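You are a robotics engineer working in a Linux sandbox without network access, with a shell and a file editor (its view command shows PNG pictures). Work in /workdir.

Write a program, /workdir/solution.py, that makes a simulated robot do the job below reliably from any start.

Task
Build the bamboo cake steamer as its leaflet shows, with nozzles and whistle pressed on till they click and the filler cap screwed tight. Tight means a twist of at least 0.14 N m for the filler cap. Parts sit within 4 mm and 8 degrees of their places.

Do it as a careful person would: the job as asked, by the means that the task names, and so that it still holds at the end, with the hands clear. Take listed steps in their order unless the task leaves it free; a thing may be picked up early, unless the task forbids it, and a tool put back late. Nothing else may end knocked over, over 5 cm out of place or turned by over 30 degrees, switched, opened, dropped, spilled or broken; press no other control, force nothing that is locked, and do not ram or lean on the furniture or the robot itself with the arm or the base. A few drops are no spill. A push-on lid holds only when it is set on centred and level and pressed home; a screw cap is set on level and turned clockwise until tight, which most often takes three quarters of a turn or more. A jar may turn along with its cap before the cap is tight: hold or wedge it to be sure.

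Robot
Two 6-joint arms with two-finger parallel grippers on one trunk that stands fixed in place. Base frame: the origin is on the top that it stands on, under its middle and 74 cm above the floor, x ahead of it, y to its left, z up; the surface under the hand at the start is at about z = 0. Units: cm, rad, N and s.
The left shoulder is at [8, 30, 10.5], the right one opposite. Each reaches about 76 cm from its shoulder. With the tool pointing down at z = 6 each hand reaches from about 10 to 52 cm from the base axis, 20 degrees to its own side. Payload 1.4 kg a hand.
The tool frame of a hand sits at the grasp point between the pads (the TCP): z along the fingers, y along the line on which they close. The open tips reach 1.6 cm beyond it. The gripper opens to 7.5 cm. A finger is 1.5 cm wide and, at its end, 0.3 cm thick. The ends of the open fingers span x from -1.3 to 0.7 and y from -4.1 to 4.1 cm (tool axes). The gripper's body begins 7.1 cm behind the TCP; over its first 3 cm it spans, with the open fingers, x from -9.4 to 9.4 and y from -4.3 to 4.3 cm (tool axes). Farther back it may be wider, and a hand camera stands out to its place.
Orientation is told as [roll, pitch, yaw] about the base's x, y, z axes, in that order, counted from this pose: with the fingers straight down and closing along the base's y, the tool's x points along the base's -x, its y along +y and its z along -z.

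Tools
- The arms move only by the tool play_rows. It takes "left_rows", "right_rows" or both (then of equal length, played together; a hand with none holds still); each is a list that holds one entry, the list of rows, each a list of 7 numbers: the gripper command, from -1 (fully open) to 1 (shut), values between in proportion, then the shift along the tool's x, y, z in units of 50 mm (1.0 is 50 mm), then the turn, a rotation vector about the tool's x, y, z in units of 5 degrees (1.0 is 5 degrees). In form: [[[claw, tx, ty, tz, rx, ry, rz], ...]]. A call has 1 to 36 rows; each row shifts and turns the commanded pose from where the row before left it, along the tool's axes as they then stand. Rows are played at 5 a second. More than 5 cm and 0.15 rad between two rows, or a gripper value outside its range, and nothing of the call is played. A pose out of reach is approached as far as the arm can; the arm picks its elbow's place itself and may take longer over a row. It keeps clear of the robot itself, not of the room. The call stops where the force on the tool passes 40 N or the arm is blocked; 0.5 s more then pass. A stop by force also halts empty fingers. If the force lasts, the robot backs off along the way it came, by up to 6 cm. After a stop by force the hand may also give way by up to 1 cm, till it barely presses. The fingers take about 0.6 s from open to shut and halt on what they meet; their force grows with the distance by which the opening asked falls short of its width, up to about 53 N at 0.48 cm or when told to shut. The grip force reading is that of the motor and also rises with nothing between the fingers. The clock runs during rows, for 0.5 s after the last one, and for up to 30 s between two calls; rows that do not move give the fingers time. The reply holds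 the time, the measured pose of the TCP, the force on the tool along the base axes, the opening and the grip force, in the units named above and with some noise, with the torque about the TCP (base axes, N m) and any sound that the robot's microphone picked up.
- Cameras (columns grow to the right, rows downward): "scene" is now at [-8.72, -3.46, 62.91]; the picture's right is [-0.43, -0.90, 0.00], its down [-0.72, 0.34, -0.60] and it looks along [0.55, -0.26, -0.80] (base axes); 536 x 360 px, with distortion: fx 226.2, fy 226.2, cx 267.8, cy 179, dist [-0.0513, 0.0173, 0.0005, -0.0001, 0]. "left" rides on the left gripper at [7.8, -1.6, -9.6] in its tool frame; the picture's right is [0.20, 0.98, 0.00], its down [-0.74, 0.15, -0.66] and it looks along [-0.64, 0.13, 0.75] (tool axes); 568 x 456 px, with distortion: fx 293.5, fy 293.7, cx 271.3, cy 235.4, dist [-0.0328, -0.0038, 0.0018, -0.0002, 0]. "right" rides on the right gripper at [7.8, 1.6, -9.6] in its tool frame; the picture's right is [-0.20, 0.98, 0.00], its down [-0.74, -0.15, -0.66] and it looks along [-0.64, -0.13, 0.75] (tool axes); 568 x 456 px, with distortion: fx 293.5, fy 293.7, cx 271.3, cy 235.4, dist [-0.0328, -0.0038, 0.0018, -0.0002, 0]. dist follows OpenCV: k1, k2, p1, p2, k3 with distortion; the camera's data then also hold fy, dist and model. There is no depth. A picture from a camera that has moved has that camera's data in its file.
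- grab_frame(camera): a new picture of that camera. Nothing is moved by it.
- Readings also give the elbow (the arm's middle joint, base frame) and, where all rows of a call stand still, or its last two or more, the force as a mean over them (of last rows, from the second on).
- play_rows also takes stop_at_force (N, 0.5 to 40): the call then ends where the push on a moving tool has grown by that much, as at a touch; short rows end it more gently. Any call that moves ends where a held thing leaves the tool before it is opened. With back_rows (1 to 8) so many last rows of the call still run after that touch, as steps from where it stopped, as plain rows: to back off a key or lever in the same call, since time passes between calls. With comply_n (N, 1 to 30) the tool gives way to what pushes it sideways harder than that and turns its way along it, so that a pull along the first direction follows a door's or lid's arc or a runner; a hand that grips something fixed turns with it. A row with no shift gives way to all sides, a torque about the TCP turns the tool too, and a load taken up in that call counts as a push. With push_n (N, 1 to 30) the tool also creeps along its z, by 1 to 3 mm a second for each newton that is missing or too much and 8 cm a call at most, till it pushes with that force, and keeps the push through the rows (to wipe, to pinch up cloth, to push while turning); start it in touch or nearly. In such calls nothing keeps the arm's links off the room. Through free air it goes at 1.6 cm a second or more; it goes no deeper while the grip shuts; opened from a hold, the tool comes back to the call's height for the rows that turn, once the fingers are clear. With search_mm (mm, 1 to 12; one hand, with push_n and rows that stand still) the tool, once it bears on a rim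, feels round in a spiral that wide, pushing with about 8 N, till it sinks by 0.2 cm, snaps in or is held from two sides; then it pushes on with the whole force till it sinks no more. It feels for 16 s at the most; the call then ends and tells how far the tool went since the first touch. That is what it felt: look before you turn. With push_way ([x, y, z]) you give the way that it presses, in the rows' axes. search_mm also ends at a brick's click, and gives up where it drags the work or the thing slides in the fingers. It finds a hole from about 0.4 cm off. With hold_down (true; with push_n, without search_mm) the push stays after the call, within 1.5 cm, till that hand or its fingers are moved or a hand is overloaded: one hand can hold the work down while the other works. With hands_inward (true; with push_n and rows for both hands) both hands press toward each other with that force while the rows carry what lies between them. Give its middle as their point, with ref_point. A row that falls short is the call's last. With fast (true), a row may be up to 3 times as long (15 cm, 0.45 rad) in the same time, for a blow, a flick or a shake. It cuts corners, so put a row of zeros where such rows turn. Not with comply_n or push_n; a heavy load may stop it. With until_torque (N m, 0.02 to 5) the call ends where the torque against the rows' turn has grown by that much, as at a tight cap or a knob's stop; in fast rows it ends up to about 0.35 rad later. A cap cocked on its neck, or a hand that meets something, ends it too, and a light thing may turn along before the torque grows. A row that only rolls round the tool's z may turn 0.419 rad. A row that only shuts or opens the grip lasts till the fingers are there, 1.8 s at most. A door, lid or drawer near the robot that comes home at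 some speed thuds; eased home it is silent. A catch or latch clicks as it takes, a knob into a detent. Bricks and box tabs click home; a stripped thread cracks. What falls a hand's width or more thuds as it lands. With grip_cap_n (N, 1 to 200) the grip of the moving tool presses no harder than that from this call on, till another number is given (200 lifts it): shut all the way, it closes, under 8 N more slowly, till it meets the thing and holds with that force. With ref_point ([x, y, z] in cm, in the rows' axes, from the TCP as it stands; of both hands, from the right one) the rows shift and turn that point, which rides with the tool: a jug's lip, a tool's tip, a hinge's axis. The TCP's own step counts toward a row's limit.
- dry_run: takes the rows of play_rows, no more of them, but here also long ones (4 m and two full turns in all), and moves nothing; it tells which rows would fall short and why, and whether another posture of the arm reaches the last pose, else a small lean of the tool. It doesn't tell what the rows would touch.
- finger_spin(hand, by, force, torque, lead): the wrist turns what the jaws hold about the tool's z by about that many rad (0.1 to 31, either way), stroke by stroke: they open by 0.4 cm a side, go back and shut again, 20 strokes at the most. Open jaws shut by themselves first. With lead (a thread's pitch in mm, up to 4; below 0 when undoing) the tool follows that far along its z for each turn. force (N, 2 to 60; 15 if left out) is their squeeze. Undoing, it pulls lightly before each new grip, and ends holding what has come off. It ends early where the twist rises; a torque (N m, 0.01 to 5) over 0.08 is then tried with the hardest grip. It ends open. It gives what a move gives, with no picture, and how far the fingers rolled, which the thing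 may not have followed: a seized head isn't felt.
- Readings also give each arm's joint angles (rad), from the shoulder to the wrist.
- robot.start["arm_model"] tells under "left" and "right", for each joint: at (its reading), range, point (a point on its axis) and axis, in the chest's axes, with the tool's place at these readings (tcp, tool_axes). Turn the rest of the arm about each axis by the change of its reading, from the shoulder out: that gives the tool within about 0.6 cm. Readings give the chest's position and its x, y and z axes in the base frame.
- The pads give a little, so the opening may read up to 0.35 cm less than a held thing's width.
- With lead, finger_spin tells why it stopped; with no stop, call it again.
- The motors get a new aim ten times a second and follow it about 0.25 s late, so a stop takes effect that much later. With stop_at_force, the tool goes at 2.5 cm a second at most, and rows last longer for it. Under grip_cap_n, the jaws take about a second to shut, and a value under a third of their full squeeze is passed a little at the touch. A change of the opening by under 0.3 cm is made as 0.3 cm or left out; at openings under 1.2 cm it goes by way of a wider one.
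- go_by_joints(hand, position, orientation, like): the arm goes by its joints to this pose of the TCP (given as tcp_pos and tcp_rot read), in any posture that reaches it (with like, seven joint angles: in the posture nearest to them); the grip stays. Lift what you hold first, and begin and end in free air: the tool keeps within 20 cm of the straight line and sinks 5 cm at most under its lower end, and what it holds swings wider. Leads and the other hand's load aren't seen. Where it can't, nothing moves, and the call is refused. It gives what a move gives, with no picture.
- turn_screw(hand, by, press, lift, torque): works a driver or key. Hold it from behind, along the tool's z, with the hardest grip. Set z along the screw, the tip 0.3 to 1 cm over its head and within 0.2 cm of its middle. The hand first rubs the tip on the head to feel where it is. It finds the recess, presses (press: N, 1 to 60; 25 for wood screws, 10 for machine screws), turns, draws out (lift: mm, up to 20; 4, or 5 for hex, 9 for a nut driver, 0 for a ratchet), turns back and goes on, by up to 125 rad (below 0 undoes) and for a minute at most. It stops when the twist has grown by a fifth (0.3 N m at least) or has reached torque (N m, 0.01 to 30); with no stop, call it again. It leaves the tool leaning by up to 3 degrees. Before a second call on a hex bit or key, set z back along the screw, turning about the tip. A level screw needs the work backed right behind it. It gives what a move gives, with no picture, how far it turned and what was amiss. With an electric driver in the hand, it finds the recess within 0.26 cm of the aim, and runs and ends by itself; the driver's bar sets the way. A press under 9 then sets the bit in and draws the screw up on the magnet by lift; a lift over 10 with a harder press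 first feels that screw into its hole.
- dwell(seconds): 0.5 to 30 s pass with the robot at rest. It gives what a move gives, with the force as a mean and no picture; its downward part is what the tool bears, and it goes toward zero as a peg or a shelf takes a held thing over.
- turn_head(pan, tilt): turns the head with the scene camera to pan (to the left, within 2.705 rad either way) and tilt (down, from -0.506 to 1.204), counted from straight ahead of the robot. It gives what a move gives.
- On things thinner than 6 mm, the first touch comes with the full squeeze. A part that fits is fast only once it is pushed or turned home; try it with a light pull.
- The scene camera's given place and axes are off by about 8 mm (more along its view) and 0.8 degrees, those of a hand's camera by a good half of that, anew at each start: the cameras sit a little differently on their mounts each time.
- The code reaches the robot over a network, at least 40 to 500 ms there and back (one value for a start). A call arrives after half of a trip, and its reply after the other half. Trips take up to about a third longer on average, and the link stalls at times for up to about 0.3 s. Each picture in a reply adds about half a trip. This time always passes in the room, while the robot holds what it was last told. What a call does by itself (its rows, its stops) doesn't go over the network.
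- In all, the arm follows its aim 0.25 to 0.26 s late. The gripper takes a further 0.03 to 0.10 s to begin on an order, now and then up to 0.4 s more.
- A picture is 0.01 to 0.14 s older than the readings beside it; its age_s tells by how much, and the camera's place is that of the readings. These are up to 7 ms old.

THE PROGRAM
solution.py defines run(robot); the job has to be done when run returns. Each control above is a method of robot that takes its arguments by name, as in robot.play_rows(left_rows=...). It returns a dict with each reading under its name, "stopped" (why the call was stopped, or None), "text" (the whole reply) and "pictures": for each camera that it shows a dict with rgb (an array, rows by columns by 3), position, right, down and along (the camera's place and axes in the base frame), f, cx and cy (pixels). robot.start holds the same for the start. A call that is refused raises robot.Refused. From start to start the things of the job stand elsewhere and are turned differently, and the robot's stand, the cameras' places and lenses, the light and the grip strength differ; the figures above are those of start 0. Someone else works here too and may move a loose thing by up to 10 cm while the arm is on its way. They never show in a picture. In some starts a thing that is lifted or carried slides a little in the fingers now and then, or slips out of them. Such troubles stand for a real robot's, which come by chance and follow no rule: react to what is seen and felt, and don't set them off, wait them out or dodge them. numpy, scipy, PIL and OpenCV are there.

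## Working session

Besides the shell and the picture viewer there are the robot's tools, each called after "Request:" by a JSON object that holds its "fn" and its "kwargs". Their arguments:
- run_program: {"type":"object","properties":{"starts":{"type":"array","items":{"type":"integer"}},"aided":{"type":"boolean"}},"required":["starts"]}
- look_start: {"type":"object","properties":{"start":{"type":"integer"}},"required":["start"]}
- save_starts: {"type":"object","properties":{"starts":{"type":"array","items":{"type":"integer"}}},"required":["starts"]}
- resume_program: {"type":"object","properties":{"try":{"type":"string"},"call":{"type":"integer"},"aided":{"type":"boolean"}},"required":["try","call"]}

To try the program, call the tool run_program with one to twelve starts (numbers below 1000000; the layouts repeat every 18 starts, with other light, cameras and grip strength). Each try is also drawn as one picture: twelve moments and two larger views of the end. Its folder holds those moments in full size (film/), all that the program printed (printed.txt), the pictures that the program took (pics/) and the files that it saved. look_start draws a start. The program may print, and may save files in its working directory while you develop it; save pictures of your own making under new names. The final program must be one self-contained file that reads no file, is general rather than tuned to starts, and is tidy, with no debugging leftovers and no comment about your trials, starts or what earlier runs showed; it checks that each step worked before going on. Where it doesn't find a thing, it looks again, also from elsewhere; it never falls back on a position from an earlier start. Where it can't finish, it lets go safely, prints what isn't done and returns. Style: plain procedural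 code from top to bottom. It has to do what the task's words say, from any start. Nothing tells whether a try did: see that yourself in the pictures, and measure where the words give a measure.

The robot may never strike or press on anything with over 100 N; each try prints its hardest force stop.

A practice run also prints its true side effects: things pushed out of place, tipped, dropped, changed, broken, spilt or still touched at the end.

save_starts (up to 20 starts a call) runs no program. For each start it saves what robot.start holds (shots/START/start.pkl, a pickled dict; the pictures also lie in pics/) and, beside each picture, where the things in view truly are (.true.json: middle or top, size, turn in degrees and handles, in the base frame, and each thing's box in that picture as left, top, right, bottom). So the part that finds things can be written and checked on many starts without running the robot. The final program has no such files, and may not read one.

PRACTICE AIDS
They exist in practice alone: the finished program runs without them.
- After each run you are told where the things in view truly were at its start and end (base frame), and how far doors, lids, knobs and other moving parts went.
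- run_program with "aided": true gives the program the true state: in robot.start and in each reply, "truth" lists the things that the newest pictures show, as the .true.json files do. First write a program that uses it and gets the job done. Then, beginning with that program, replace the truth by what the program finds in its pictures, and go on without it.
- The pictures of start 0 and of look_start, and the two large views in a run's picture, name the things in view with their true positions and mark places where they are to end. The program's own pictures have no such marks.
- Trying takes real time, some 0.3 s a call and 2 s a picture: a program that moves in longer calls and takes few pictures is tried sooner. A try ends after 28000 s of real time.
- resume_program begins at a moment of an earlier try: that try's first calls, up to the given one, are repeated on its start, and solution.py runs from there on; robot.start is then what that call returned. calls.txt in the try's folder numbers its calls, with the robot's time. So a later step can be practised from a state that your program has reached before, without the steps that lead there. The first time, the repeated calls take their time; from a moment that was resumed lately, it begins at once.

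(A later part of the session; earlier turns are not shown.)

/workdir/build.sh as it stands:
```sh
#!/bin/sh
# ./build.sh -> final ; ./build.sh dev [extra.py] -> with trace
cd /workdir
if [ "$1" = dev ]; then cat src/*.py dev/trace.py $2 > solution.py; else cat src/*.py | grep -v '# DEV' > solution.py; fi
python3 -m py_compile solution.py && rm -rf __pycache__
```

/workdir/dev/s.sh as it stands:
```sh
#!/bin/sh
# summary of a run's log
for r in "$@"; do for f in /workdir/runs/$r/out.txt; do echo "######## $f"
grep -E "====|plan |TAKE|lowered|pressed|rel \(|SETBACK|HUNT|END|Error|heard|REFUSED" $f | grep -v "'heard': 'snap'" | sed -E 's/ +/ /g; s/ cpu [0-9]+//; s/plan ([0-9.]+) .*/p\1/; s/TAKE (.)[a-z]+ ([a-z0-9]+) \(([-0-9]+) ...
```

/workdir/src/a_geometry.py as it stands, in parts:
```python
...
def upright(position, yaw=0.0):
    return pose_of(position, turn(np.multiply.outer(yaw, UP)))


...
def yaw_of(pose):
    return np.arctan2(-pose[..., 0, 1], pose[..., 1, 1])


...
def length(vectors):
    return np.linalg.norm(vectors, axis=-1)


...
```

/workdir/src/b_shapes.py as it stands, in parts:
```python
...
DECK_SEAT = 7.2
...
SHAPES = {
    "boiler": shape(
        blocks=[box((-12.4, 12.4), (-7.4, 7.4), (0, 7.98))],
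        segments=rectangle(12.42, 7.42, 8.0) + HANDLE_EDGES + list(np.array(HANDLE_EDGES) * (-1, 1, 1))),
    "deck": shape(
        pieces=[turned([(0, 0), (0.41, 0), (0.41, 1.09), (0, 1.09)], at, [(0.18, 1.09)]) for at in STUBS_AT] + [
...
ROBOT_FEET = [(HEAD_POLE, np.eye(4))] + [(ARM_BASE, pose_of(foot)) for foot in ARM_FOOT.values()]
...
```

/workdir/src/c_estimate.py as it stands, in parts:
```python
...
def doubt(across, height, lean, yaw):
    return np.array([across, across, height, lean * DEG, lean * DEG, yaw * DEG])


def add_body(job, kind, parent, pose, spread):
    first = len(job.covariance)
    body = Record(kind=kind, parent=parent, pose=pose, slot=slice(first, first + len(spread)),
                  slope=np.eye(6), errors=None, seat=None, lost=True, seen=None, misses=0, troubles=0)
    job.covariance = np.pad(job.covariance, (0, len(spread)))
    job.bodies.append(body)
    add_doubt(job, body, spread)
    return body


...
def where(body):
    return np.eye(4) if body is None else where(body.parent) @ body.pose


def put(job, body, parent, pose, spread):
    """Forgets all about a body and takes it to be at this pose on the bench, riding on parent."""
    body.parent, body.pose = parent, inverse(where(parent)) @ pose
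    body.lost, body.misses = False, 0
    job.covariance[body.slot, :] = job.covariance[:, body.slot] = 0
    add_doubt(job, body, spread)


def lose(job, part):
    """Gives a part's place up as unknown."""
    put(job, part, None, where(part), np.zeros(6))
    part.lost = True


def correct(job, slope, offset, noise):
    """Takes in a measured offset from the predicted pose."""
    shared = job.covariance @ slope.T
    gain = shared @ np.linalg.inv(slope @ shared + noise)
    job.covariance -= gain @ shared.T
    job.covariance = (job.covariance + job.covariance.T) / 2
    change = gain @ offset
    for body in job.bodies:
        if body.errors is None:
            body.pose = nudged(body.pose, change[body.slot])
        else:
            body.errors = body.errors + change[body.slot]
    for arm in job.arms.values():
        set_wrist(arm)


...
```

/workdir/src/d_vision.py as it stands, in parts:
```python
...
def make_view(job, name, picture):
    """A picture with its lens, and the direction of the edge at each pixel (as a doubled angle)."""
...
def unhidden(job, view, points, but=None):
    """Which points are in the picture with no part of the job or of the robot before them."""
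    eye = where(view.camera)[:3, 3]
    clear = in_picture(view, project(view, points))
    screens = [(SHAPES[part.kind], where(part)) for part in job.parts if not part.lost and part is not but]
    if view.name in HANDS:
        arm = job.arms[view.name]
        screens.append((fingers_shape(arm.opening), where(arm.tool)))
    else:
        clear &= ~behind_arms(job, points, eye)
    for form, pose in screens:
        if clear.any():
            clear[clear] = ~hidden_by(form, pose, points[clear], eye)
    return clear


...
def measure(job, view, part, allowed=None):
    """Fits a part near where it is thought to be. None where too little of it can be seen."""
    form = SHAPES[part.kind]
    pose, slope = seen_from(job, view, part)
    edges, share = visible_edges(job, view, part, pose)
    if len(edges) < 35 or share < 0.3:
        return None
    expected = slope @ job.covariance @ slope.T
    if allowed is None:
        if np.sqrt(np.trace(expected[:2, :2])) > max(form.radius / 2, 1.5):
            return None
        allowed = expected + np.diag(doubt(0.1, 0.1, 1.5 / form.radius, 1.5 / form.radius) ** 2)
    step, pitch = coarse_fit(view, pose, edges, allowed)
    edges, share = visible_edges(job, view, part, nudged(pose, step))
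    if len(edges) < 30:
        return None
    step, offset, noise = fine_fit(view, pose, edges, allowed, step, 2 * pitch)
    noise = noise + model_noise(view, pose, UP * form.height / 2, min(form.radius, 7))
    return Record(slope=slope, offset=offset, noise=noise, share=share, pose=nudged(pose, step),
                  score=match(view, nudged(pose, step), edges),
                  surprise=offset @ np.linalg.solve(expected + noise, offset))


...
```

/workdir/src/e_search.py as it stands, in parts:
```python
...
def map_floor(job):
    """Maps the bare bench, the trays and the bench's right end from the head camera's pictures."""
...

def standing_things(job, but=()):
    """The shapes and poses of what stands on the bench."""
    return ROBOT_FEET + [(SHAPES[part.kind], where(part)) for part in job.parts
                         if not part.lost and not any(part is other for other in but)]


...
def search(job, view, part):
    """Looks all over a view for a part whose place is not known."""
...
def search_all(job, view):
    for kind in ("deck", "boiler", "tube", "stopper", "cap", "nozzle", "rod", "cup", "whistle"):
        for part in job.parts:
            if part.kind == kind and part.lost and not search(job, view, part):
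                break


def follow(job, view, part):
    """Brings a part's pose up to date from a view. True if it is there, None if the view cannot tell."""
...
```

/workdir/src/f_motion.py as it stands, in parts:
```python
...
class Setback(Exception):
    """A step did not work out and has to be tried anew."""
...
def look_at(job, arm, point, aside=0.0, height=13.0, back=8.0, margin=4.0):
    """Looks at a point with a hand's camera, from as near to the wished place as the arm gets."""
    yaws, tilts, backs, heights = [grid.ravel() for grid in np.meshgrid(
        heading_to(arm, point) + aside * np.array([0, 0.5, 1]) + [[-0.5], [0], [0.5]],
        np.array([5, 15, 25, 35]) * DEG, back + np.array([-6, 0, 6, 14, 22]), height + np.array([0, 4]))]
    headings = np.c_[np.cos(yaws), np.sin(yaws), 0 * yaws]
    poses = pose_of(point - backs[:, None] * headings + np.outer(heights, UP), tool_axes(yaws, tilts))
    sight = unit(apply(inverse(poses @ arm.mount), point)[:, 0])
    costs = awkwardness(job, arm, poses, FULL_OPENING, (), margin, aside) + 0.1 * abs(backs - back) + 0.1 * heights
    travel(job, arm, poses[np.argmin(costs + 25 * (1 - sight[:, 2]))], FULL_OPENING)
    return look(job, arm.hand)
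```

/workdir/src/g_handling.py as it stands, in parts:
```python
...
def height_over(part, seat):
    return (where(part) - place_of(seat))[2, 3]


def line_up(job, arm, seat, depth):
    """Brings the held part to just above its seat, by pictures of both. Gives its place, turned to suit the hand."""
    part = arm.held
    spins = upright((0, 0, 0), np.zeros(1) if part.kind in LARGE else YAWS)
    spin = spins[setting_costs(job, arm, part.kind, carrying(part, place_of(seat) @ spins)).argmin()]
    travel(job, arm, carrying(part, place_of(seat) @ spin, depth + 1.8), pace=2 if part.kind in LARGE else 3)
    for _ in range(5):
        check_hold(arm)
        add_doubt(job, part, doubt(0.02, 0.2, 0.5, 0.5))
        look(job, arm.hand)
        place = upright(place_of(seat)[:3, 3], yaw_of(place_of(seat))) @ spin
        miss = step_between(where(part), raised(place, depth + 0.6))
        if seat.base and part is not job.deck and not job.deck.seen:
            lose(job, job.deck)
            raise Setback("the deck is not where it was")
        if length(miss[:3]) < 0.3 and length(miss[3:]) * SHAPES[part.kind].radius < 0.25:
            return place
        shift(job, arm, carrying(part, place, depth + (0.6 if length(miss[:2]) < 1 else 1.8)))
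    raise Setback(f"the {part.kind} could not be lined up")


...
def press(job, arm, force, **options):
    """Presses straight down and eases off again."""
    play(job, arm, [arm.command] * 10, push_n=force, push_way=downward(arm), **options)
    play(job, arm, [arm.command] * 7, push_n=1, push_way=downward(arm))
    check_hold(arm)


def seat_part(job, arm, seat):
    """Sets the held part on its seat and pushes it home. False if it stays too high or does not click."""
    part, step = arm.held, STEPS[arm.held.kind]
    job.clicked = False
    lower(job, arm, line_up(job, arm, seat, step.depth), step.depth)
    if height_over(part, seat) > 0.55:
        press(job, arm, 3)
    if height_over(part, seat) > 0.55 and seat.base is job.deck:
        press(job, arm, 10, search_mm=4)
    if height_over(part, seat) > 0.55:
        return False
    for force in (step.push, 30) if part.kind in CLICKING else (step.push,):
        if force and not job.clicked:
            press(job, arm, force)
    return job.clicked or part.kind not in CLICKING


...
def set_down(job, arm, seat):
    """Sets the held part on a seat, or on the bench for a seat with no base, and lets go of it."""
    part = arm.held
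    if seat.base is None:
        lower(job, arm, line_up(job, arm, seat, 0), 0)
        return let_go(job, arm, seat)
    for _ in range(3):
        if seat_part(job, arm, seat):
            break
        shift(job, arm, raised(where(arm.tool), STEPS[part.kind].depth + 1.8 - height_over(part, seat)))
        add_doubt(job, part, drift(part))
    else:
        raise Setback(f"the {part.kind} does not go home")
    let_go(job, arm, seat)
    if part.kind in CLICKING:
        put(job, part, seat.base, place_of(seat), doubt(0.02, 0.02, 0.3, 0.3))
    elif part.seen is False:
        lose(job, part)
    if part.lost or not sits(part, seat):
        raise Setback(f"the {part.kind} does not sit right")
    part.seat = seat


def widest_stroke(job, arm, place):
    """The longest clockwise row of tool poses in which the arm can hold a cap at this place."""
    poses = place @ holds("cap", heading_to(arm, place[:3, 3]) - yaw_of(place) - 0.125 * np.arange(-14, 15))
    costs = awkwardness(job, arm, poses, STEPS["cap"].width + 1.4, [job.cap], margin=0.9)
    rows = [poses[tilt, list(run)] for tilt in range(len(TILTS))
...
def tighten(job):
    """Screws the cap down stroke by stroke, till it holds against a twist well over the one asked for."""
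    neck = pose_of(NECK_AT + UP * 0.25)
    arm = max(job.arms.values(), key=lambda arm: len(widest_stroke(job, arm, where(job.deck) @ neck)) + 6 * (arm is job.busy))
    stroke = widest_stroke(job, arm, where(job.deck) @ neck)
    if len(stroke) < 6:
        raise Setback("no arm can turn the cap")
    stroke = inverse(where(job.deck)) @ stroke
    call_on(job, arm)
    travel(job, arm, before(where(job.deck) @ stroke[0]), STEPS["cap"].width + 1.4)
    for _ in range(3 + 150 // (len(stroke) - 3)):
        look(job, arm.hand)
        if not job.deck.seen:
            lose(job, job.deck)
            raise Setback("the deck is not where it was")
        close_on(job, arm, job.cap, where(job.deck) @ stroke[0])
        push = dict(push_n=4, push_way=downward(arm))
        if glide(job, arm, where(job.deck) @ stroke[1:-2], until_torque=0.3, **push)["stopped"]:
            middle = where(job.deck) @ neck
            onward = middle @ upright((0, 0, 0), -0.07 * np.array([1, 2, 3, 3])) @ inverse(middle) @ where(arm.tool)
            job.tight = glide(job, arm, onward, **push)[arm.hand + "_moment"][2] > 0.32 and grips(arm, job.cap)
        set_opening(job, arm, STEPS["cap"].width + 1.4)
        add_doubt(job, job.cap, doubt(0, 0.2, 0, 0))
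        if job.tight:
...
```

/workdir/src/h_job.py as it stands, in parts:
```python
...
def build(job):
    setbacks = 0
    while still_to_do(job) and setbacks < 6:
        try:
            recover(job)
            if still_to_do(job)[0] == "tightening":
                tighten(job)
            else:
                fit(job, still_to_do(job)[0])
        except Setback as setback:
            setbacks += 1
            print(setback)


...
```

```bash
cd /workdir && grep -E "LOOK" runs/012_start3/out.txt | sed -n '/#59/,$p' | cut -c1-200 | head -22;  grep -E "LOOK" runs/012_start1/out.txt | sed -n '/#110/,$p' | cut -c1-200 | head -10; sed -n '/call 110/,/call 131/p' runs/012_start1/out.txt | sed -n '/LOWER/,/LET GO/p' | cut -c1-200
```

```text
 #110 LOOK left cap2:56/2 cup12:70/1 cup16:74/1 sto6:74/1 cup20:77/5 sto18:65/0 ?tub17:0 lost: ['tub17']
  #112 LOOK left cup20:78/6 cup8:69/1 noz11:65/0 sto10:66/0 sto14:58/0 noz19:54/1 rod3:63/0 ?tub17:0 lost: ['tub17']
  #118 LOOK left dec1:69/7 noz11:57/1 ?tub17:0 lost: ['tub17']
  #120 LOOK left dec1:71/2 noz11:52/0 ?tub17:0 lost: ['tub17']
  #131 LOOK left dec1:71/3 noz11:64/1 ?tub17:0 lost: ['tub17']
  #133 LOOK left cup16:62/1 cup20:63/5 cup12:70/1 noz15:68/0 sto18:62/0 noz19:46/0 ?tub17:0 lost: ['tub17']
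  #138 LOOK left cup12:70/1 noz15:60/2 sto6:72/0 sto18:73/0 sto10:68/0 ?tub17:0 lost: ['tub17']
 #140 LOOK left noz15:71/0 ?dec1:0 ?tub17:0 lost: ['dec1', 'tub17']
 #142 LOOK left noz15:68/0 ?dec1:0 ?tub17:0 lost: ['dec1', 'tub17']
 #149 LOOK left noz15:78/0 ?dec1:0 ?tub17:0 lost: ['dec1', 'tub17']
 LOWER
  #121 t234 play l n2  [38.94, 21.31, 13.46] F [0.9, -0.1, -0.2] M [-0.03, -0.02, -0.01] o 1.44 g 49.8  
       trail [ 0.03  0.03 -0.1 ] [0.4  0.33 0.05] tool (38.68 21.60 13.21 y-19 l164.7) held (38.89 21.58 9.85 y61 l0.2)
  #122 t236 play l n2  [38.78, 21.22, 13.34] F [0.2, 0.0, -0.5] M [0.01, -0.01, 0.0] o 1.44 g 49.9  
       trail [-0.04  0.02 -0.11] [ 0.26  0.16 -0.03] tool (38.52 21.52 13.08 y-19 l164.3) held (38.76 21.48 9.72 y61 l0.2)
  #123 t236 play l n2  [38.92, 21.18, 13.34] F [-1.4, -1.4, -0.6] M [-0.01, -0.01, 0.01] o 1.44 g 50.4  
       trail [ 0.03 -0.03 -0.06] [ 0.15  0.11 -0.23] tool (38.66 21.47 13.08 y-19 l164.4) held (38.89 21.44 9.72 y61 l0.1)
  #124 t238 play l n9 {'stop_at_force': 4} [38.91, 21.23, 12.77] F [-0.5, -0.1, 0.7] M [0.0, 0.0, 0.04] o 1.44 g 49.9 stopped in row 5 (left hand): TOUCH 
       trail [0. 0. 0.] [0. 0. 0.] tool (38.65 21.52 12.51 y-19 l164.3) held (38.88 21.49 9.15 y61 l0.2)
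 lowered 0.87 [ 0.06 -0.01]
 PRESS
  #125 t241 play l n10 {'push_n': 3} [38.9, 21.23, 12.72] F [0.4, 0.0, 3.1] M [-0.03, 0.03, 0.01] o 1.44 g 50.3  
       trail [-0.01  0.   -0.05] [0. 0. 0.] tool (38.64 21.52 12.46 y-19 l164.3) held (38.87 21.49 9.10 y61 l0.2)
  #126 t243 play l n7 {'push_n': 1} [38.91, 21.23, 12.75] F [-0.8, -0.2, 0.3] M [0.01, -0.02, -0.03] o 1.44 g 49.8  
       trail [ 0.    0.   -0.02] [-0.04 -0.11  0.  ] tool (38.65 21.52 12.49 y-19 l164.2) held (38.89 21.48 9.13 y61 l0.3)
 pressed 3  0.85 [ 0.07 -0.01] 
 PRESS
  #127 t258 play l n10 {'push_n': 10, 'search_mm': 4} [39.0, 21.39, 12.02] F [-0.7, -0.6, -0.7] M [0.04, 0.03, -0.01] o 1.44 g 49.8 stopped in row 10 (left hand): it sank and bears again, or is held f
       trail [0. 0. 0.] [0. 0. 0.] tool (38.73 21.65 11.76 y-19 l164.7) held (38.91 21.52 8.40 y61 l2.0)
  #128 t260 play l n7 {'push_n': 1} [39.02, 21.42, 12.01] F [-0.3, -0.6, -1.6] M [0.01, 0.01, 0.0] o 1.44 g 49.7  
       trail [ 0.02  0.03 -0.01] [ 0.09 -0.09  0.04] tool (38.75 21.68 11.75 y-19 l164.6) held (38.93 21.56 8.39 y61 l1.9)
 pressed 10 {'search_mm': 4} 0.11 [0.11 0.06] click
 LET GO
```

```bash
cd /workdir && grep -E "LOOK" runs/012_start3/out.txt | tail -12 | cut -c1-150; OUT=v/b.png python3 dev/ov.py 012_start3 2 1 104 111;  OUT=v/c.png python3 dev/ov.py 012_start1 2 1 120 138; python3 -c "
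import cv2,numpy as np
cv2.imwrite('v/a.png',np.vstack([cv2.imread('v/b.png'),cv2.imread('v/c.png')]))"
```

```text
  #77 LOOK right cap2:64/0 ?tub17:0 lost: ['tub17']
  #84 LOOK right cap2:64/3 ?tub17:0 lost: ['tub17']
  #87 LOOK left cap2:59/0 noz19:46/5 noz11:32/0 noz11:32/0 ?tub17:0 lost: ['tub17']
  #92 LOOK left dec1:75/1 cap2:51/0 tub5:91/1 ?tub17:16 lost: ['tub17']
  #94 LOOK left dec1:72/1 cap2:50/0 tub5:89/1 ?tub17:0 lost: ['tub17']
  #102 LOOK left dec1:76/0 cap2:68/1 tub5:92/1 ?tub17:22 lost: ['tub17']
 #104 LOOK left dec1:84/2 cap2:52/0 tub5:84/0 ?tub17:22 lost: ['tub17']
 #111 LOOK left cap2:63/0 tub5:86/0 tub9:58/0 ?tub17:23 lost: ['tub17']
 #113 LOOK left boi0:59/27 boi0:91/55 cap2:53/1 tub5:85/0 ?dec1:0 ?tub17:24 lost: ['dec1', 'tub17']
 #115 LOOK left boi0:59/38 boi0:60/2 cap2:46/0 cap2:45/4 tub5:85/1 ?dec1:0 ?tub17:21 lost: ['dec1', 'tub17']
 #117 LOOK left boi0:59/40 boi0:58/3 cap2:50/0 tub5:83/0 ?dec1:0 ?tub17:25 lost: ['dec1', 'tub17']
 #119 LOOK left boi0:61/36 boi0:58/2 cap2:50/0 tub5:85/0 ?dec1:0 ?tub17:22 lost: ['dec1', 'tub17']
```

View /workdir/v/a.png

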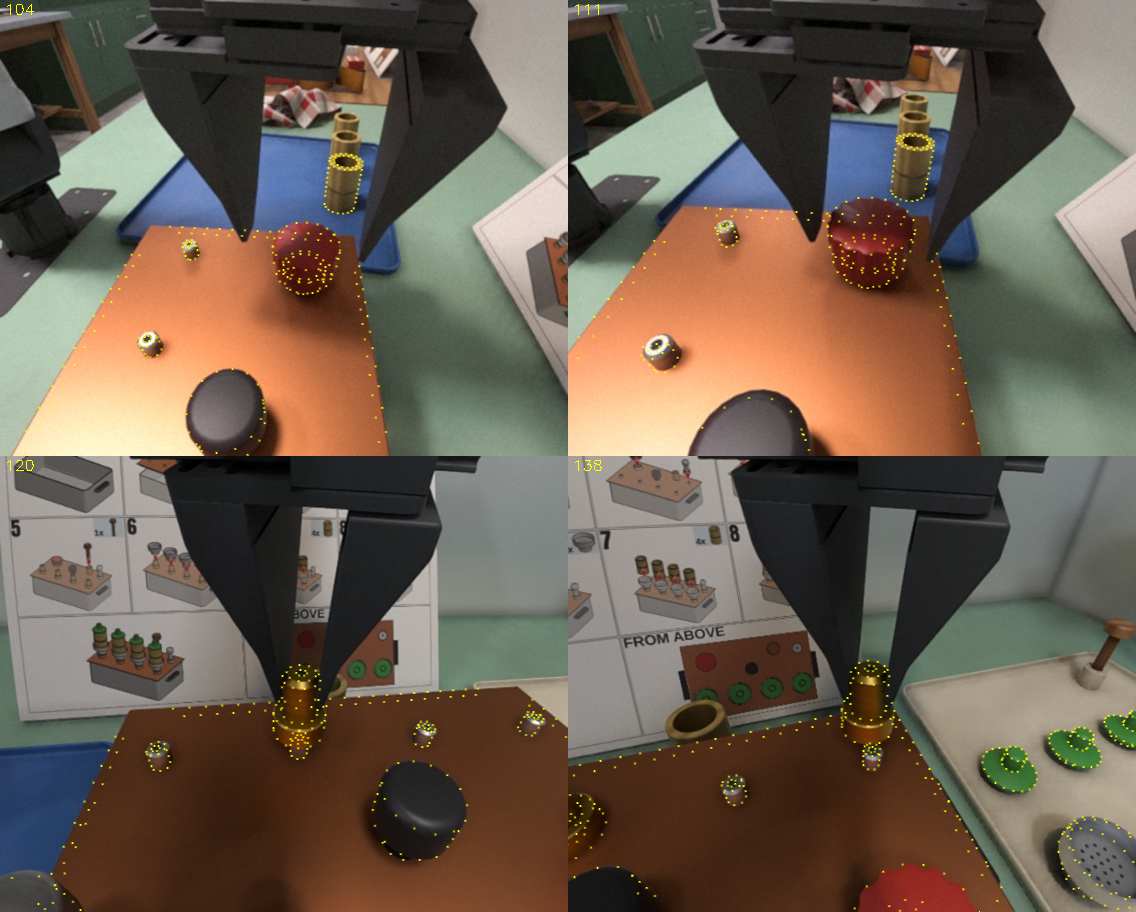

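```bash
cd /workdir && python3 -c "
import pickle
L=pickle.load(open('runs/012_start1/log.pkl','rb'))
r=L[126][2]; print(r['stopped']); print(r['text'][-500:])
for n in range(114,131):
    name,k,r=L[n-1]
    T=r['truth']; T=T if isinstance(T,list) else T['things']
    print(n,name[:4],r.get('left_tcp_pos'),[(t['centre'],t['yaw'],t['tilt']) for t in T if t['name'] in('steam nozzle','steam deck')])
"; sed -n '/TIGHTEN/,/==== FIT/p' runs/012_start1/out.txt | grep -v -E "trail|truth" | cut -c1-200
```

```text
stopped in row 10 (left hand): it sank and bears again, or is held from two sides; the commanded pose is now the measured one
1
right_joint angles: [0.009, -0.005, 0.0, 1.292, 1.182, 1.573, -0.017]
right_elbow: [7.89, -30.01, 36.91]
left joints allow a turn about the tool's z of: [1.92, -2.269]
the left tool went since the first touch: [0.08, 0.08, -0.57]
chest position: [0.01, -0.01, 10.5]
chest axes: [[1.0, 0.0, 0.0], [0.0, 1.0, 0.0], [0.0, 0.0, 1.0]]
head pan, tilt: [0.346, 1.016]
heard: snap
stopped in row 10 (left hand): it sank and bears again, or is held from two sides; the commanded pose is now the measured one
114 play [15.48, -17.75, 4.19] [([35.5, 18.2, 9.4], 90.0, 0), ([31.8, -14.5, 2.0], 20.0, 0)]
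115 play [15.46, -17.76, 4.17] [([35.5, 18.2, 9.4], 90.0, 0), ([31.8, -14.5, 2.0], 20.0, 0)]
116 play [15.54, -17.63, 7.51] [([35.5, 18.2, 9.4], 90.0, 0), ([31.8, -14.5, 2.0], 20.0, 0)]
117 play [38.88, 21.22, 14.77] [([35.5, 18.2, 9.4], 90.0, 0), ([31.8, -14.5, 2.0], 20.0, 0)]
118 grab None [([35.5, 18.2, 9.4], 90.0, 0), ([31.8, -14.5, 2.0], 20.0, 0)]
119 play [38.97, 21.27, 13.48] [([35.5, 18.2, 9.4], 90.0, 0), ([31.8, -14.5, 2.0], 20.0, 0)]
120 grab None [([35.5, 18.2, 9.4], 90.0, 0), ([31.8, -14.5, 2.0], 20.0, 0)]
121 play [38.94, 21.31, 13.46] [([35.5, 18.2, 9.4], 90.0, 0), ([31.8, -14.5, 2.0], 20.0, 0)]
122 play [38.78, 21.22, 13.34] [([35.5, 18.2, 9.4], 90.0, 0), ([31.8, -14.5, 2.0], 20.0, 0)]
123 play [38.92, 21.18, 13.34] [([35.5, 18.2, 9.4], 90.0, 0), ([31.8, -14.5, 2.0], 20.0, 0)]
124 play [38.91, 21.23, 12.77] [([35.5, 18.2, 9.4], 90.0, 0), ([31.8, -14.5, 2.0], 20.0, 0)]
125 play [38.9, 21.23, 12.72] [([35.5, 18.2, 9.4], 90.0, 0), ([31.8, -14.5, 2.0], 20.0, 0)]
126 play [38.91, 21.23, 12.75] [([35.5, 18.2, 9.4], 90.0, 0), ([31.8, -14.5, 2.0], 20.0, 0)]
127 play [39.0, 21.39, 12.02] [([35.5, 18.2, 9.4], 90.0, 0), ([31.8, -14.5, 2.0], 20.0, 0)]
128 play [39.02, 21.42, 12.01] [([35.5, 18.2, 9.4], 90.0, 0), ([31.8, -14.5, 2.0], 20.0, 0)]
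129 play [38.98, 21.47, 12.0] [([35.5, 18.2, 9.4], 90.0, 0), ([31.8, -14.5, 2.0], 20.0, 0)]
130 play [39.03, 21.46, 15.04] [([35.5, 18.2, 9.4], 90.0, 0), ([31.8, -14.5, 2.0], 20.0, 0)]
==== TIGHTEN call 83
 #84 t154 play l n21  [30.33, 7.09, 15.12] F [1.0, -0.9, 0.6] M [0.02, 0.03, -0.02] o 5.28 g 0.1  
 #85 LOOK left dec1:58/4 cap2:49/3 ?tub17:0 lost: ['tub17']
 #86 t156 play l n5  [31.23, 8.82, 11.43] F [0.9, -0.1, -0.1] M [-0.04, -0.02, 0.01] o 5.28 g 0.0  
 #87 t158 play l n3  [31.23, 8.74, 11.43] F [0.6, 0.0, 1.0] M [0.03, 0.02, -0.01] o 3.71 g 50.2  
 #88 t164 play l n26 {'until_torque': 0.3, 'push_n': 4} [31.42, 8.95, 11.24] F [1.3, -3.0, 5.0] M [0.45, 0.42, 0.05] o 3.71 g 50.4  
 #89 t165 play l n3  [31.38, 8.97, 11.16] F [-0.5, 0.6, -0.4] M [-0.03, -0.01, -0.02] o 5.18 g 0.0  
 #90 t171 play l n27  [31.23, 8.79, 11.87] F [-0.6, 0.3, -0.4] M [0.02, -0.01, -0.03] o 5.18 g 0.2  
 #91 LOOK left dec1:58/1 cap2:54/1 ?tub17:0 lost: ['tub17']
 #92 t172 play l n2  [31.24, 8.69, 11.37] F [0.8, 0.9, 0.9] M [-0.03, -0.05, 0.0] o 5.18 g 0.1  
 #93 t174 play l n3  [31.25, 8.71, 11.32] F [0.1, -0.2, -0.1] M [0.01, 0.04, -0.03] o 3.68 g 50.3  
 #94 t180 play l n26 {'until_torque': 0.3, 'push_n': 4} [31.43, 8.94, 11.07] F [2.0, -2.8, 3.7] M [0.28, 0.42, 0.04] o 3.68 g 50.1  
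 #95 t181 play l n3  [31.39, 8.89, 11.01] F [0.1, -1.1, 0.1] M [-0.01, 0.0, -0.01] o 5.28 g 0.0  
 #96 t187 play l n27  [31.28, 8.72, 11.71] F [0.0, 0.3, 0.6] M [-0.03, 0.02, 0.02] o 5.28 g 0.1  
 #97 LOOK left dec1:56/0 cap2:53/1 ?tub17:0 lost: ['tub17']
 #98 t188 play l n2  [31.27, 8.79, 11.41] F [0.7, 1.0, 0.5] M [-0.01, 0.0, 0.0] o 5.28 g 0.0  
 #99 t190 play l n3  [31.3, 8.81, 11.42] F [0.5, -0.2, -0.1] M [0.02, 0.02, 0.01] o 3.65 g 49.5  
 #100 t196 play l n26 {'until_torque': 0.3, 'push_n': 4} [31.38, 8.93, 11.18] F [-1.2, 0.0, 1.4] M [-0.05, 0.02, 0.03] o 3.65 g 50.0  
 #101 t197 play l n3  [31.33, 8.88, 11.09] F [1.5, -0.2, -0.3] M [-0.02, 0.01, -0.01] o 5.25 g 0.0  
 #102 t203 play l n27  [31.42, 8.78, 11.76] F [-0.7, -0.2, 0.9] M [-0.01, 0.02, -0.03] o 5.25 g 0.1  
 #103 LOOK left dec1:55/1 cap2:54/0 ?tub17:0 lost: ['tub17']
 #104 t204 play l n2  [31.33, 8.82, 11.42] F [1.2, -0.7, 0.9] M [0.03, 0.01, -0.02] o 5.25 g 0.2  
 #105 t206 play l n3  [31.35, 8.8, 11.43] F [0.8, 0.1, -0.6] M [-0.02, 0.01, 0.01] o 3.68 g 50.0  
 #106 t212 play l n26 {'until_torque': 0.3, 'push_n': 4} [31.28, 8.83, 11.25] F [-0.5, -0.7, 1.0] M [0.0, -0.03, -0.05] o 3.68 g 50.4 stopped in row 24 (left hand): the torque grew by the amount asked
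 #107 t213 play l n4 {'push_n': 4} [31.16, 8.64, 11.19] F [-2.2, -1.3, 2.3] M [0.09, -0.1, 0.76] o 3.62 g 50.0  
 #108 t215 play l n3  [31.3, 8.77, 11.19] F [-0.3, -0.1, -0.6] M [-0.04, 0.0, 0.0] o 5.22 g 0.0  
 #109 t216 play l n4  [31.22, 8.82, 14.18] F [1.2, -0.3, 1.5] M [-0.06, 0.01, 0.05] o 5.22 g 0.0  
 #110 LOOK left cap2:56/2 cup12:70/1 cup16:74/1 sto6:74/1 cup20:77/5 sto18:65/0 ?tub17:0 lost: ['tub17']
rel (-8.51 4.03 1.10 y-90 l0.4)
==== FIT nozzle call 110 cpu 20
```

```bash
cd /workdir
cat > dev/ed.py <<'EOF'
import glob
def sub(name, old, new, count=1):
    p=glob.glob('/workdir/src/%s*'%name)[0] if '/' not in name else name
    s=open(p).read()
    assert old in s, (name, old)
    assert count==0 or s.count(old)==count, (name, old, s.count(old))
    open(p,'w').write(s.replace(old,new))
def redef(name, func, new):
    import re
    p=glob.glob('/workdir/src/%s*'%name)[0]; s=open(p).read()
    a=s.index('def %s('%func); m=re.search(r'\n\n\n|\Z',s[a:]); b=a+m.start()
    open(p,'w').write(s[:a]+new.strip('\n')+s[b:] if new.strip() else s[:a]+s[b+3:])
EOF
python3 - <<'EOF'
exec(open('/workdir/dev/ed.py').read())
sub('c_', 'seat=None, lost=True,', 'seat=None, lost=kind in SHAPES,')
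sub('c_', '''def correct(job''', '''def known(body):
    return body is None or not body.lost and known(body.parent)


def known_parts(job, but=()):
    return [part for part in job.parts if known(part) and not any(part is other for other in but)]


def correct(job''')
sub('d_', 'for part in job.parts if not part.lost and part is not but]', 'for part in known_parts(job, [but])]')
sub('d_', 'if len(edges) < 35 or share < 0.3:', 'if len(edges) < 35 or share < (0.1 if part is job.deck else 0.3):')
redef('e_', 'standing_things', '''
def standing_things(job, but=()):
    """The shapes and poses of what stands on the bench."""
    return ROBOT_FEET + [(SHAPES[part.kind], where(part)) for part in known_parts(job, but)]
''')
redef('e_', 'look', '''
def look(job, name, *wanted):
    """Takes a picture, follows the parts in it and searches it for the lost ones.
    Where it shows none of the wanted parts, the first of them counts as lost."""
    view = make_view(job, name, job.robot.grab_frame(camera=name)["pictures"][name])
    eye = where(view.camera)[:3, 3]
    for part in job.parts:
        part.seen = None
    for part in sorted(known_parts(job), key=lambda part: length(where(part)[:3, 3] - eye) / SHAPES[part.kind].radius):
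        distance = length(where(part)[:3, 3] - eye)
        if distance < 42 or name == "scene":
            part.seen = follow(job, view, part)
            part.misses += part.seen is False and distance < 25
            if part.misses > 1 and part.parent is None:
                lose(job, part)
    if wanted and not any(part.seen for part in wanted):
        lose(job, wanted[0])
    if name == "scene":
        job.overviews = job.overviews[:3] + [view]
        map_floor(job)
    search_all(job, view)
    return view
''')
sub('g_', '''    look(job, arm.hand)
    moved = length(where(part)[:3, 3] - planned[:3, 3])
    if not part.seen:
        lose(job, part)
''', '''    look(job, arm.hand, part)
    moved = length(where(part)[:3, 3] - planned[:3, 3])
''')
sub('g_', '''        look(job, arm.hand)
        place = upright''', '''        look(job, arm.hand, *[job.deck, seat.base] * bool(seat.base and job.deck.seat))
        if not known(seat.base):
            raise Setback("the steamer is not where it was")
        place = upright''')
sub('g_', '''        if seat.base and part is not job.deck and not job.deck.seen:
            lose(job, job.deck)
            raise Setback("the deck is not where it was")
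''', '')
sub('g_', '''    if height_over(part, seat) > 0.55:
        press(job, arm, 3)
    if height_over(part, seat) > 0.55 and seat.base is job.deck:
        press(job, arm, 10, search_mm=4)
''', '''    if height_over(part, seat) > 0.55 and seat.base is job.deck:
        press(job, arm, 10, search_mm=7)
    elif height_over(part, seat) > 0.3:
        press(job, arm, 3)
''')
sub('g_', '''    for _ in range(3 + 150 // (len(stroke) - 3)):
        look(job, arm.hand)
        if not job.deck.seen:
            lose(job, job.deck)
            raise Setback("the deck is not where it was")
''', '''    planned = where(job.cap)
    look(job, arm.hand, job.deck)
    if job.deck.lost or length((where(job.cap) - planned)[:3, 3]) > 1:
        raise Setback("the steamer is not where it was")
    for _ in range(3 + 150 // (len(stroke) - 3)):
''')
sub('g_', '''    part.seat = seat

''', '''    part.seat = seat
    if part is job.deck:
        boiler, deck = where(job.boiler), where(part)
        put(job, part, None, upright(np.r_[deck[:2, 3], DECK_SEAT], yaw_of(deck)), doubt(0.3, 0.03, 0.1, 1))
        put(job, job.boiler, part, boiler, doubt(0.1, 0.03, 0.1, 0.5))

''')
sub('h_', 'setbacks < 6', 'setbacks < 4')
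EOF
./build.sh dev
```

```text
(no output)
```

Request:
{"fn": "run_program", "kwargs": {"starts": [3,1,8], "aided": true}}

```text
start 3: the program ran to its end; ended at 715 s after 389 calls; force stops 0; side effects: none; picture: runs/013_start3/film.png
truly, at the start (base frame, cm): steamer boiler middle [31.7, 12.3, 4.0], turned 92.0 degrees; steam deck middle [24.5, 44.4, 2.6], turned -94.0 degrees; sieve cup middle [32.3, -9.2, 2.0], turned -90.0 degrees; bamboo tube middle [40.3, 54.1, 3.5], turned -94.0 degrees; tube stopper middle [40.3, -9.2, 2.0], turned -90.0 degrees; sieve cup middle [32.3, -16.4, 2.0], turned -90.0 degrees; bamboo tube middle [39.7, 46.9, 3.5], turned -94.0 degrees; tube stopper middle [40.3, -16.4, 2.0], turned -90.0 degrees; sieve cup middle [32.3, -23.6, 2.0], turned -90.0 degrees; bamboo tube middle [39.2, 39.7, 3.5], turned -94.0 degrees; tube stopper middle [40.3, -23.6, 2.0], turned -90.0 degrees; sieve cup middle [32.3, -30.8, 2.0], turned -90.0 degrees; bamboo tube middle [45.1, 10.2, 3.1], turned -165.0 degrees; tube stopper middle [40.3, -30.8, 2.0], turned -90.0 degrees; push rod middle [48.1, -28.0, 4.5], turned -90.0 degrees; steam nozzle middle [18.9, -6.1, 1.6], turned 72.0 degrees
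truly, at the end (base frame, cm): steamer boiler middle [31.7, 12.3, 4.0], turned 92.0 degrees; steam deck middle [31.8, 12.2, 9.4], turned -88.0 degrees; sieve cup middle [27.9, 21.9, 11.5], turned -80.0 degrees; bamboo tube middle [27.8, 21.9, 15.0], turned -147.0 degrees; tube stopper middle [28.0, 15.4, 18.9], turned -101.0 degrees; sieve cup middle [28.1, 15.3, 11.5], turned -73.0 degrees; bamboo tube middle [28.4, 2.3, 15.1], turned -165.0 degrees; tube stopper middle [27.8, 21.9, 18.9], turned -51.0 degrees; sieve cup middle [28.5, 2.3, 11.5], turned -83.0 degrees; bamboo tube middle [28.1, 15.4, 15.0], turned -147.0 degrees; tube stopper middle [28.5, 9.0, 18.9], turned -34.0 degrees; sieve cup middle [28.3, 8.9, 11.5], turned -28.0 degrees; bamboo tube middle [28.4, 8.9, 15.0], turned -132.0 degrees; tube stopper middle [28.5, 2.3, 18.9], turned -36.0 degrees; push rod middle [36.7, 7.3, 12.4], turned -42.0 degrees; steam nozzle middle [28.1, 15.4, 9.9], turned 105.0 degrees

start 1: the program ran to its end; ended at 1125 s after 564 calls; force stops 0; side effects: none; picture: runs/013_start1/film.png
truly, at the start (base frame, cm): steamer boiler middle [35.5, 18.1, 4.0], turned -89.0 degrees; steam deck middle [26.0, 49.0, 2.6], turned -88.0 degrees; sieve cup middle [32.3, -4.2, 2.0], turned -90.0 degrees; bamboo tube middle [40.7, 60.2, 3.5], turned -88.0 degrees; tube stopper middle [40.3, -4.2, 2.0], turned -90.0 degrees; sieve cup middle [16.4, -0.4, 1.6], turned -56.0 degrees; bamboo tube middle [40.9, 53.0, 3.5], turned -88.0 degrees; tube stopper middle [40.3, -11.4, 2.0], turned -90.0 degrees; sieve cup middle [25.2, -13.5, 2.0], turned 1.0 degrees; bamboo tube middle [41.1, 45.8, 3.5], turned -88.0 degrees; tube stopper middle [40.3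, -18.6, 2.0], turned -90.0 degrees; sieve cup middle [32.3, -25.8, 2.0], turned -90.0 degrees; bamboo tube middle [47.7, 18.4, 3.1], turned 177.0 degrees; tube stopper middle [40.3, -25.8, 2.0], turned -90.0 degrees; push rod middle [48.1, -23.0, 4.5], turned -90.0 degrees; steam nozzle middle [31.8, -14.5, 2.0], turned 20.0 degrees
truly, at the end (base frame, cm): steamer boiler middle [35.5, 18.1, 4.0], turned -89.0 degrees; steam deck middle [35.5, 18.1, 9.4], turned -90.0 degrees; sieve cup middle [31.9, 21.3, 11.5], turned -55.0 degrees; bamboo tube middle [31.8, 14.7, 15.0], turned -154.0 degrees; tube stopper middle [40.3, -4.2, 2.0], turned -90.0 degrees; sieve cup middle [31.9, 14.7, 11.5], turned -53.0 degrees; bamboo tube middle [31.8, 27.7, 15.0], turned -134.0 degrees; tube stopper middle [40.3, -11.4, 2.0], turned -90.0 degrees; sieve cup middle [31.8, 27.9, 11.5], turned 50.0 degrees; bamboo tube middle [31.9, 8.3, 15.0], turned -149.0 degrees; tube stopper middle [40.3, -18.6, 2.0], turned -90.0 degrees; sieve cup middle [32.0, 8.2, 11.5], turned -34.0 degrees; bamboo tube middle [47.7, 18.4, 3.1], turned 177.0 degrees; tube stopper middle [40.3, -25.8, 2.0], turned -90.0 degrees; push rod middle [40.3, 13.2, 12.4], turned 36.0 degrees; steam nozzle middle [31.9, 21.4, 9.9], turned 59.0 degrees
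a tube is nowhere to be seen
the arm was stopped on its way
the arm fell short of its goal
a tube is nowhere to be seen

start 8: the program ran to its end; ended at 423 s after 193 calls; force stops 0; side effects: none; picture: runs/013_start8/film.png
truly, at the start (base frame, cm): steamer boiler middle [31.9, -20.3, 4.0], turned -173.0 degrees; steam deck middle [29.1, 14.5, 2.6], turned -84.0 degrees; sieve cup middle [28.1, -39.3, 2.0], turned -122.0 degrees; bamboo tube middle [43.0, 26.7, 3.5], turned -84.0 degrees; tube stopper middle [40.3, -39.2, 2.0], turned -90.0 degrees; sieve cup middle [32.3, -46.4, 2.0], turned -90.0 degrees; bamboo tube middle [43.7, 19.5, 3.5], turned -84.0 degrees; tube stopper middle [40.3, -46.4, 2.0], turned -90.0 degrees; sieve cup middle [25.5, -55.2, 2.0], turned -1.0 degrees; bamboo tube middle [44.4, 12.4, 3.5], turned -84.0 degrees; tube stopper middle [40.3, -53.6, 2.0], turned -90.0 degrees; sieve cup middle [32.3, -60.8, 2.0], turned -90.0 degrees; bamboo tube middle [45.1, 5.2, 3.5], turned -84.0 degrees; tube stopper middle [40.3, -60.8, 2.0], turned -90.0 degrees; push rod middle [48.1, -58.0, 4.5], turned -90.0 degrees; steam nozzle middle [31.3, -51.6, 2.0], turned -98.0 degrees
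truly, at the end (base frame, cm): steamer boiler middle [28.7, -15.7, 4.0], turned -176.0 degrees; steam deck middle [28.5, -15.6, 9.4], turned -176.0 degrees; sieve cup middle [28.1, -39.3, 2.0], turned -122.0 degrees; bamboo tube middle [43.0, 26.7, 3.5], turned -84.0 degrees; tube stopper middle [40.3, -39.2, 2.0], turned -90.0 degrees; sieve cup middle [32.3, -46.4, 2.0], turned -90.0 degrees; bamboo tube middle [43.7, 19.5, 3.5], turned -84.0 degrees; tube stopper middle [40.3, -46.4, 2.0], turned -90.0 degrees; sieve cup middle [25.5, -55.2, 2.0], turned -1.0 degrees; bamboo tube middle [44.4, 12.4, 3.5], turned -84.0 degrees; tube stopper middle [40.3, -53.6, 2.0], turned -90.0 degrees; sieve cup middle [32.3, -60.8, 2.0], turned -90.0 degrees; bamboo tube middle [45.1, 5.2, 3.5], turned -84.0 degrees; tube stopper middle [40.3, -60.8, 2.0], turned -90.0 degrees; push rod middle [48.1, -58.0, 4.5], turned -90.0 degrees; steam nozzle middle [31.5, -11.7, 10.0], turned -112.0 degrees
the steamer is not where it was
the arm fell short of its goal
the arm fell short of its goal
the steamer is not where it was
```

```bash
cd /workdir; dev/s.sh '013*'
```

```text
######## /workdir/runs/013_start1/out.txt
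==== deck call 28| p14.4| l dec1 (25,49) t160| lowered 0.12 [ 0.05 -0.08]| rel (-0.07 0.00 7.24 y-180 l0.1)
whistle call 43| p2.0| r whi4 (48,-13) t150| lowered 0.18 [-0.06 0.09]| pressed 28 -0.01 [0.01 0.18] click| rel (9.93 4.23 1.04 y120 l0.3)
cap call 62| p5.0| l cap2 (48,-5) t155| lowered 0.44 [-0.08 -0.03]| pressed 3 0.12 [ 0.02 -0.07] | pressed 6 0.12 [ 0.04 -0.02] | rel (-8.49 4.03 1.71 y120 l0.5)
TIGHTEN call 84|rel (-8.51 4.02 1.26 y120 l0.2)
nozzle call 108| p4.2| l noz15 (11,-7) t165| lowered 0.90 [0.03 0.05]| pressed 10 {'search_mm': 7} 0.11 [0.03 0.11] click| rel (3.34 -3.53 1.05 y140 l1.6)
nozzle call 127| p4.2| l noz11 (16,-16) t165| lowered 0.86 [ 0.07 -0.04]| pressed 10 {'search_mm': 7} 0.21 [0.11 0.03] click| rel (-9.94 -3.45 1.07 y170 l1.5)
nozzle call 145| p4.3| l noz19 (31,-14) t160| lowered 0.80 [ 0.07 -0.03]| pressed 10 {'search_mm': 7} 0.15 [ 0.09 -0.01] click| rel (-3.28 -3.52 1.04 y129 l1.4)
nozzle call 163| p5.6| r noz7 (25,-26) t160| lowered 0.67 [ 0.06 -0.07]| pressed 10 {'search_mm': 7} -0.03 [-0.07 -0.08] click| rel (9.88 -3.60 1.04 y170 l1.3)
rod call 183| p8.0| r rod3 (47,-23) t160| lowered -0.03 [ 0.01 -0.01]| rel (11.02 8.00 -0.02 y85 l0.6)
rod call 200| p1.0| l rod3 (11,8) t160| lowered 0.24 [0. 0.03]| rel (5.02 4.83 1.05 y-140 l0.4)
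cup call 218| p0.0| l cup8 (32,-4) t160| lowered 0.25 [ 0.02 -0.03]| rel (0.07 0.01 1.65 y120 l0.4)
cup call 234| p0.3| l cup20 (24,-13) t160| lowered 0.13 [0.07 0.06]| rel (0.06 0.06 1.62 y130 l2.7)
cup call 250| p0.7| l cup16 (16,-0) t160| lowered 0.20 [ 0.01 -0.03]| rel (0.03 -0.05 1.61 y110 l0.8)
cup call 266| p1.3| r cup12 (32,-25) t155| lowered 0.21 [-0.02 -0.09]| rel (-0.02 0.05 1.64 y140 l0.9)
tube call 282| p1.0| l tub13 (40,60) t160| lowered 0.11 [-0.01 -0.08]| rel (-0.08 -0.02 1.93 y-90 l0.6)
tube call 299| p0.0| l tub9 (40,52) t160| lowered 0.90 [-0.23 -0.28]| pressed 3 -0.09 [ 0.05 -0.21] | rel (-0.13 -0.10 1.84 y-91 l1.0)
tube call 316| p0.0| l tub5 (40,45) t160| lowered 0.04 [ 0.01 -0.12]| rel (-0.03 0.04 1.87 y-120 l1.9)
tube call 331| HUNT tub17| SETBACK a tube is nowhere to be seen
tube call 392| HUNT tub17| SETBACK the arm was stopped on its way
tube call 446| HUNT tub17| SETBACK the arm fell short of its goal
tube call 500| HUNT tub17| SETBACK a tube is nowhere to be seen|END calls 564 clock 1125 real 1900
######## /workdir/runs/013_start3/out.txt
==== deck call 28| p11.7| l dec1 (24,44) t160| lowered 0.68 [-0.1 0.17]| pressed 3 0.38 [0.06 0.1 ] | rel (0.05 -0.07 7.28 y-180 l0.2)
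whistle call 45| p1.0| r whi4 (47,-18) t160| lowered 0.28 [-0.08 -0.03]| pressed 28 0.01 [-0.05 -0.02] click| rel (10.00 4.21 1.05 y110 l0.4)
cap call 64| p7.0| l cap2 (47,-10) t145| lowered 0.07 [-0.03 0. ]| pressed 6 0.06 [ 0.03 -0. ] | rel (-8.51 4.00 1.71 y100 l0.4)
TIGHTEN call 81|rel (-8.54 4.03 1.20 y100 l1.3)
nozzle call 106| p4.2| l noz19 (18,-6) t165| lowered 0.96 [0.07 0.01]| pressed 10 {'search_mm': 7} 0.05 [0.06 0.02] click| rel (-3.32 -3.49 1.05 y120 l0.4)
nozzle call 124| p4.5| l noz7 (7,-7) t170| lowered 0.83 [0.04 0.01]| pressed 10 {'search_mm': 7} 0.11 [0.08 0.03] click| rel (-9.92 -3.49 1.05 y-180 l1.3)
nozzle call 142| p4.9| l noz11 (22,-21) t155| lowered 0.82 [ 0.07 -0.08]| pressed 10 {'search_mm': 7} 0.08 [ 0.15 -0.03] click| rel (3.33 -3.50 1.03 y110 l1.1)
nozzle call 159| p5.3| r noz15 (25,-31) t165| lowered 0.78 [-0.02 -0.02]| pressed 10 {'search_mm': 7} 0.07 [-0.12 0.05] click| rel (9.89 -3.58 1.07 y160 l0.9)
rod call 177| p2.0| r rod3 (47,-28) t145| lowered 0.15 [-0.06 0.07]| rel (4.99 4.84 1.07 y140 l0.5)
cup call 193| p0.4| r cup8 (32,-23) t160| lowered 0.23 [-0. -0.03]| rel (-0.02 0.08 1.68 y90 l1.0)
cup call 208| p0.3| r cup16 (32,-30) t155| lowered 0.23 [-0. -0.02]| rel (0.03 0.05 1.65 y160 l0.9)
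cup call 225| p1.4| l cup20 (32,-9) t160| lowered 0.18 [ 0.01 -0.03]| rel (0.11 0.05 1.66 y90 l0.4)
cup call 240| p0.4| l cup12 (32,-16) t155| lowered 0.15 [-0.03 0.03]| rel (0.06 -0.06 1.65 y100 l0.5)
tube call 255| p0.0| l tub13 (39,53) t160| lowered 0.93 [-0.07 -0.03]| pressed 3 -0.12 [-0. -0.07] | rel (-0.08 -0.07 1.87 y-60 l0.7)
tube call 273| p0.0| l tub9 (39,46) t160| lowered 0.05 [-0.05 -0.04]| rel (-0.10 -0.04 1.89 y-70 l1.9)
tube call 288| p0.0| l tub5 (38,39) t160| lowered -0.12 [0.1 0.04]| rel (0.04 0.09 1.89 y-60 l0.6)
tube call 304| p2.4| l tub17 (44,10) t160| lowered 0.04 [ 0.09 -0.17]| rel (-0.08 -0.02 1.92 y-40 l2.7)
stopper call 319| p2.5| l sto18 (39,-9) t155| lowered 0.24 [-0.07 0. ]| rel (0.08 0.01 5.27 y40 l0.4)
stopper call 334| p4.1| r sto6 (40,-30) t150| lowered 0.30 [0.08 0.01]| rel (-0.03 0.21 5.32 y120 l0.4)
stopper call 351| p4.1| r sto10 (40,-23) t145| lowered 0.30 [-0.05 -0.02]| pressed 3 0.29 [0.08 0.11] | rel (0.28 0.06 5.36 y20 l0.8)
stopper call 370| p5.1| l sto14 (40,-16) t145| lowered 0.25 [0.1 0.1]| rel (0.08 0.21 5.31 y90 l0.7)|END calls 389 clock 715 real 1334
######## /workdir/runs/013_start8/out.txt
==== deck call 29| p9.8| r dec1 (28,14) t155| lowered 0.25 [ 0.05 -0.08]| rel (0.05 -0.03 7.35 y-180 l0.1)
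whistle call 45| p0.1| r whi4 (48,-48) t165| lowered 0.29 [-0.06 -0.03]| pressed 28 0.17 [-0.09 -0.08] click| rel (10.08 4.23 1.07 y-160 l0.1)
cap call 62| p3.2| r cap2 (47,-40) t160| lowered 0.56 [-0.15 -0.1 ]| pressed 10 {'search_mm': 7} 0.07 [ 0.04 -0.48] | pressed 6 0.08 [ 0.05 -0.49] | rel (-8.51 4.12 1.74 y-159 l0.5)
TIGHTEN call 83|rel (-8.45 4.10 1.21 y-159 l0.5)
nozzle call 111| p4.2| r noz7 (7,-53) t165| lowered 0.65 [0.11 0.02]| pressed 10 {'search_mm': 7} 0.02 [0.14 0.04] click| rel (-3.41 -3.60 1.02 y-70 l1.5)
nozzle call 129| p4.2| r noz15 (25,-61) t165| lowered 0.64 [ 0.1 -0.03]| pressed 10 {'search_mm': 7} 0.07 [0.1 0.03] click| rel (9.86 -3.68 1.07 y-90 l2.0)
nozzle call 147| p4.6| r noz19 (10,-46) t165| SETBACK the steamer is not where it was|lowered 0.06 [0.02 0.03]|rel (9.01 -67.99 0.02 y27 l0.4)
nozzle call 167| p0.4| r noz19 (9,-67) t160| SETBACK the arm fell short of its goal| SETBACK the arm fell short of its goal|lowered 0.07 [ 0.04 -0.07]|rel (9.04 -68.05 0.03 y27 l0.6)
nozzle call 185| p0.5| r noz11 (30,-51) t160| SETBACK the steamer is not where it was|#193 HEARD'thud'}|END calls 193 clock 423 real 744
```

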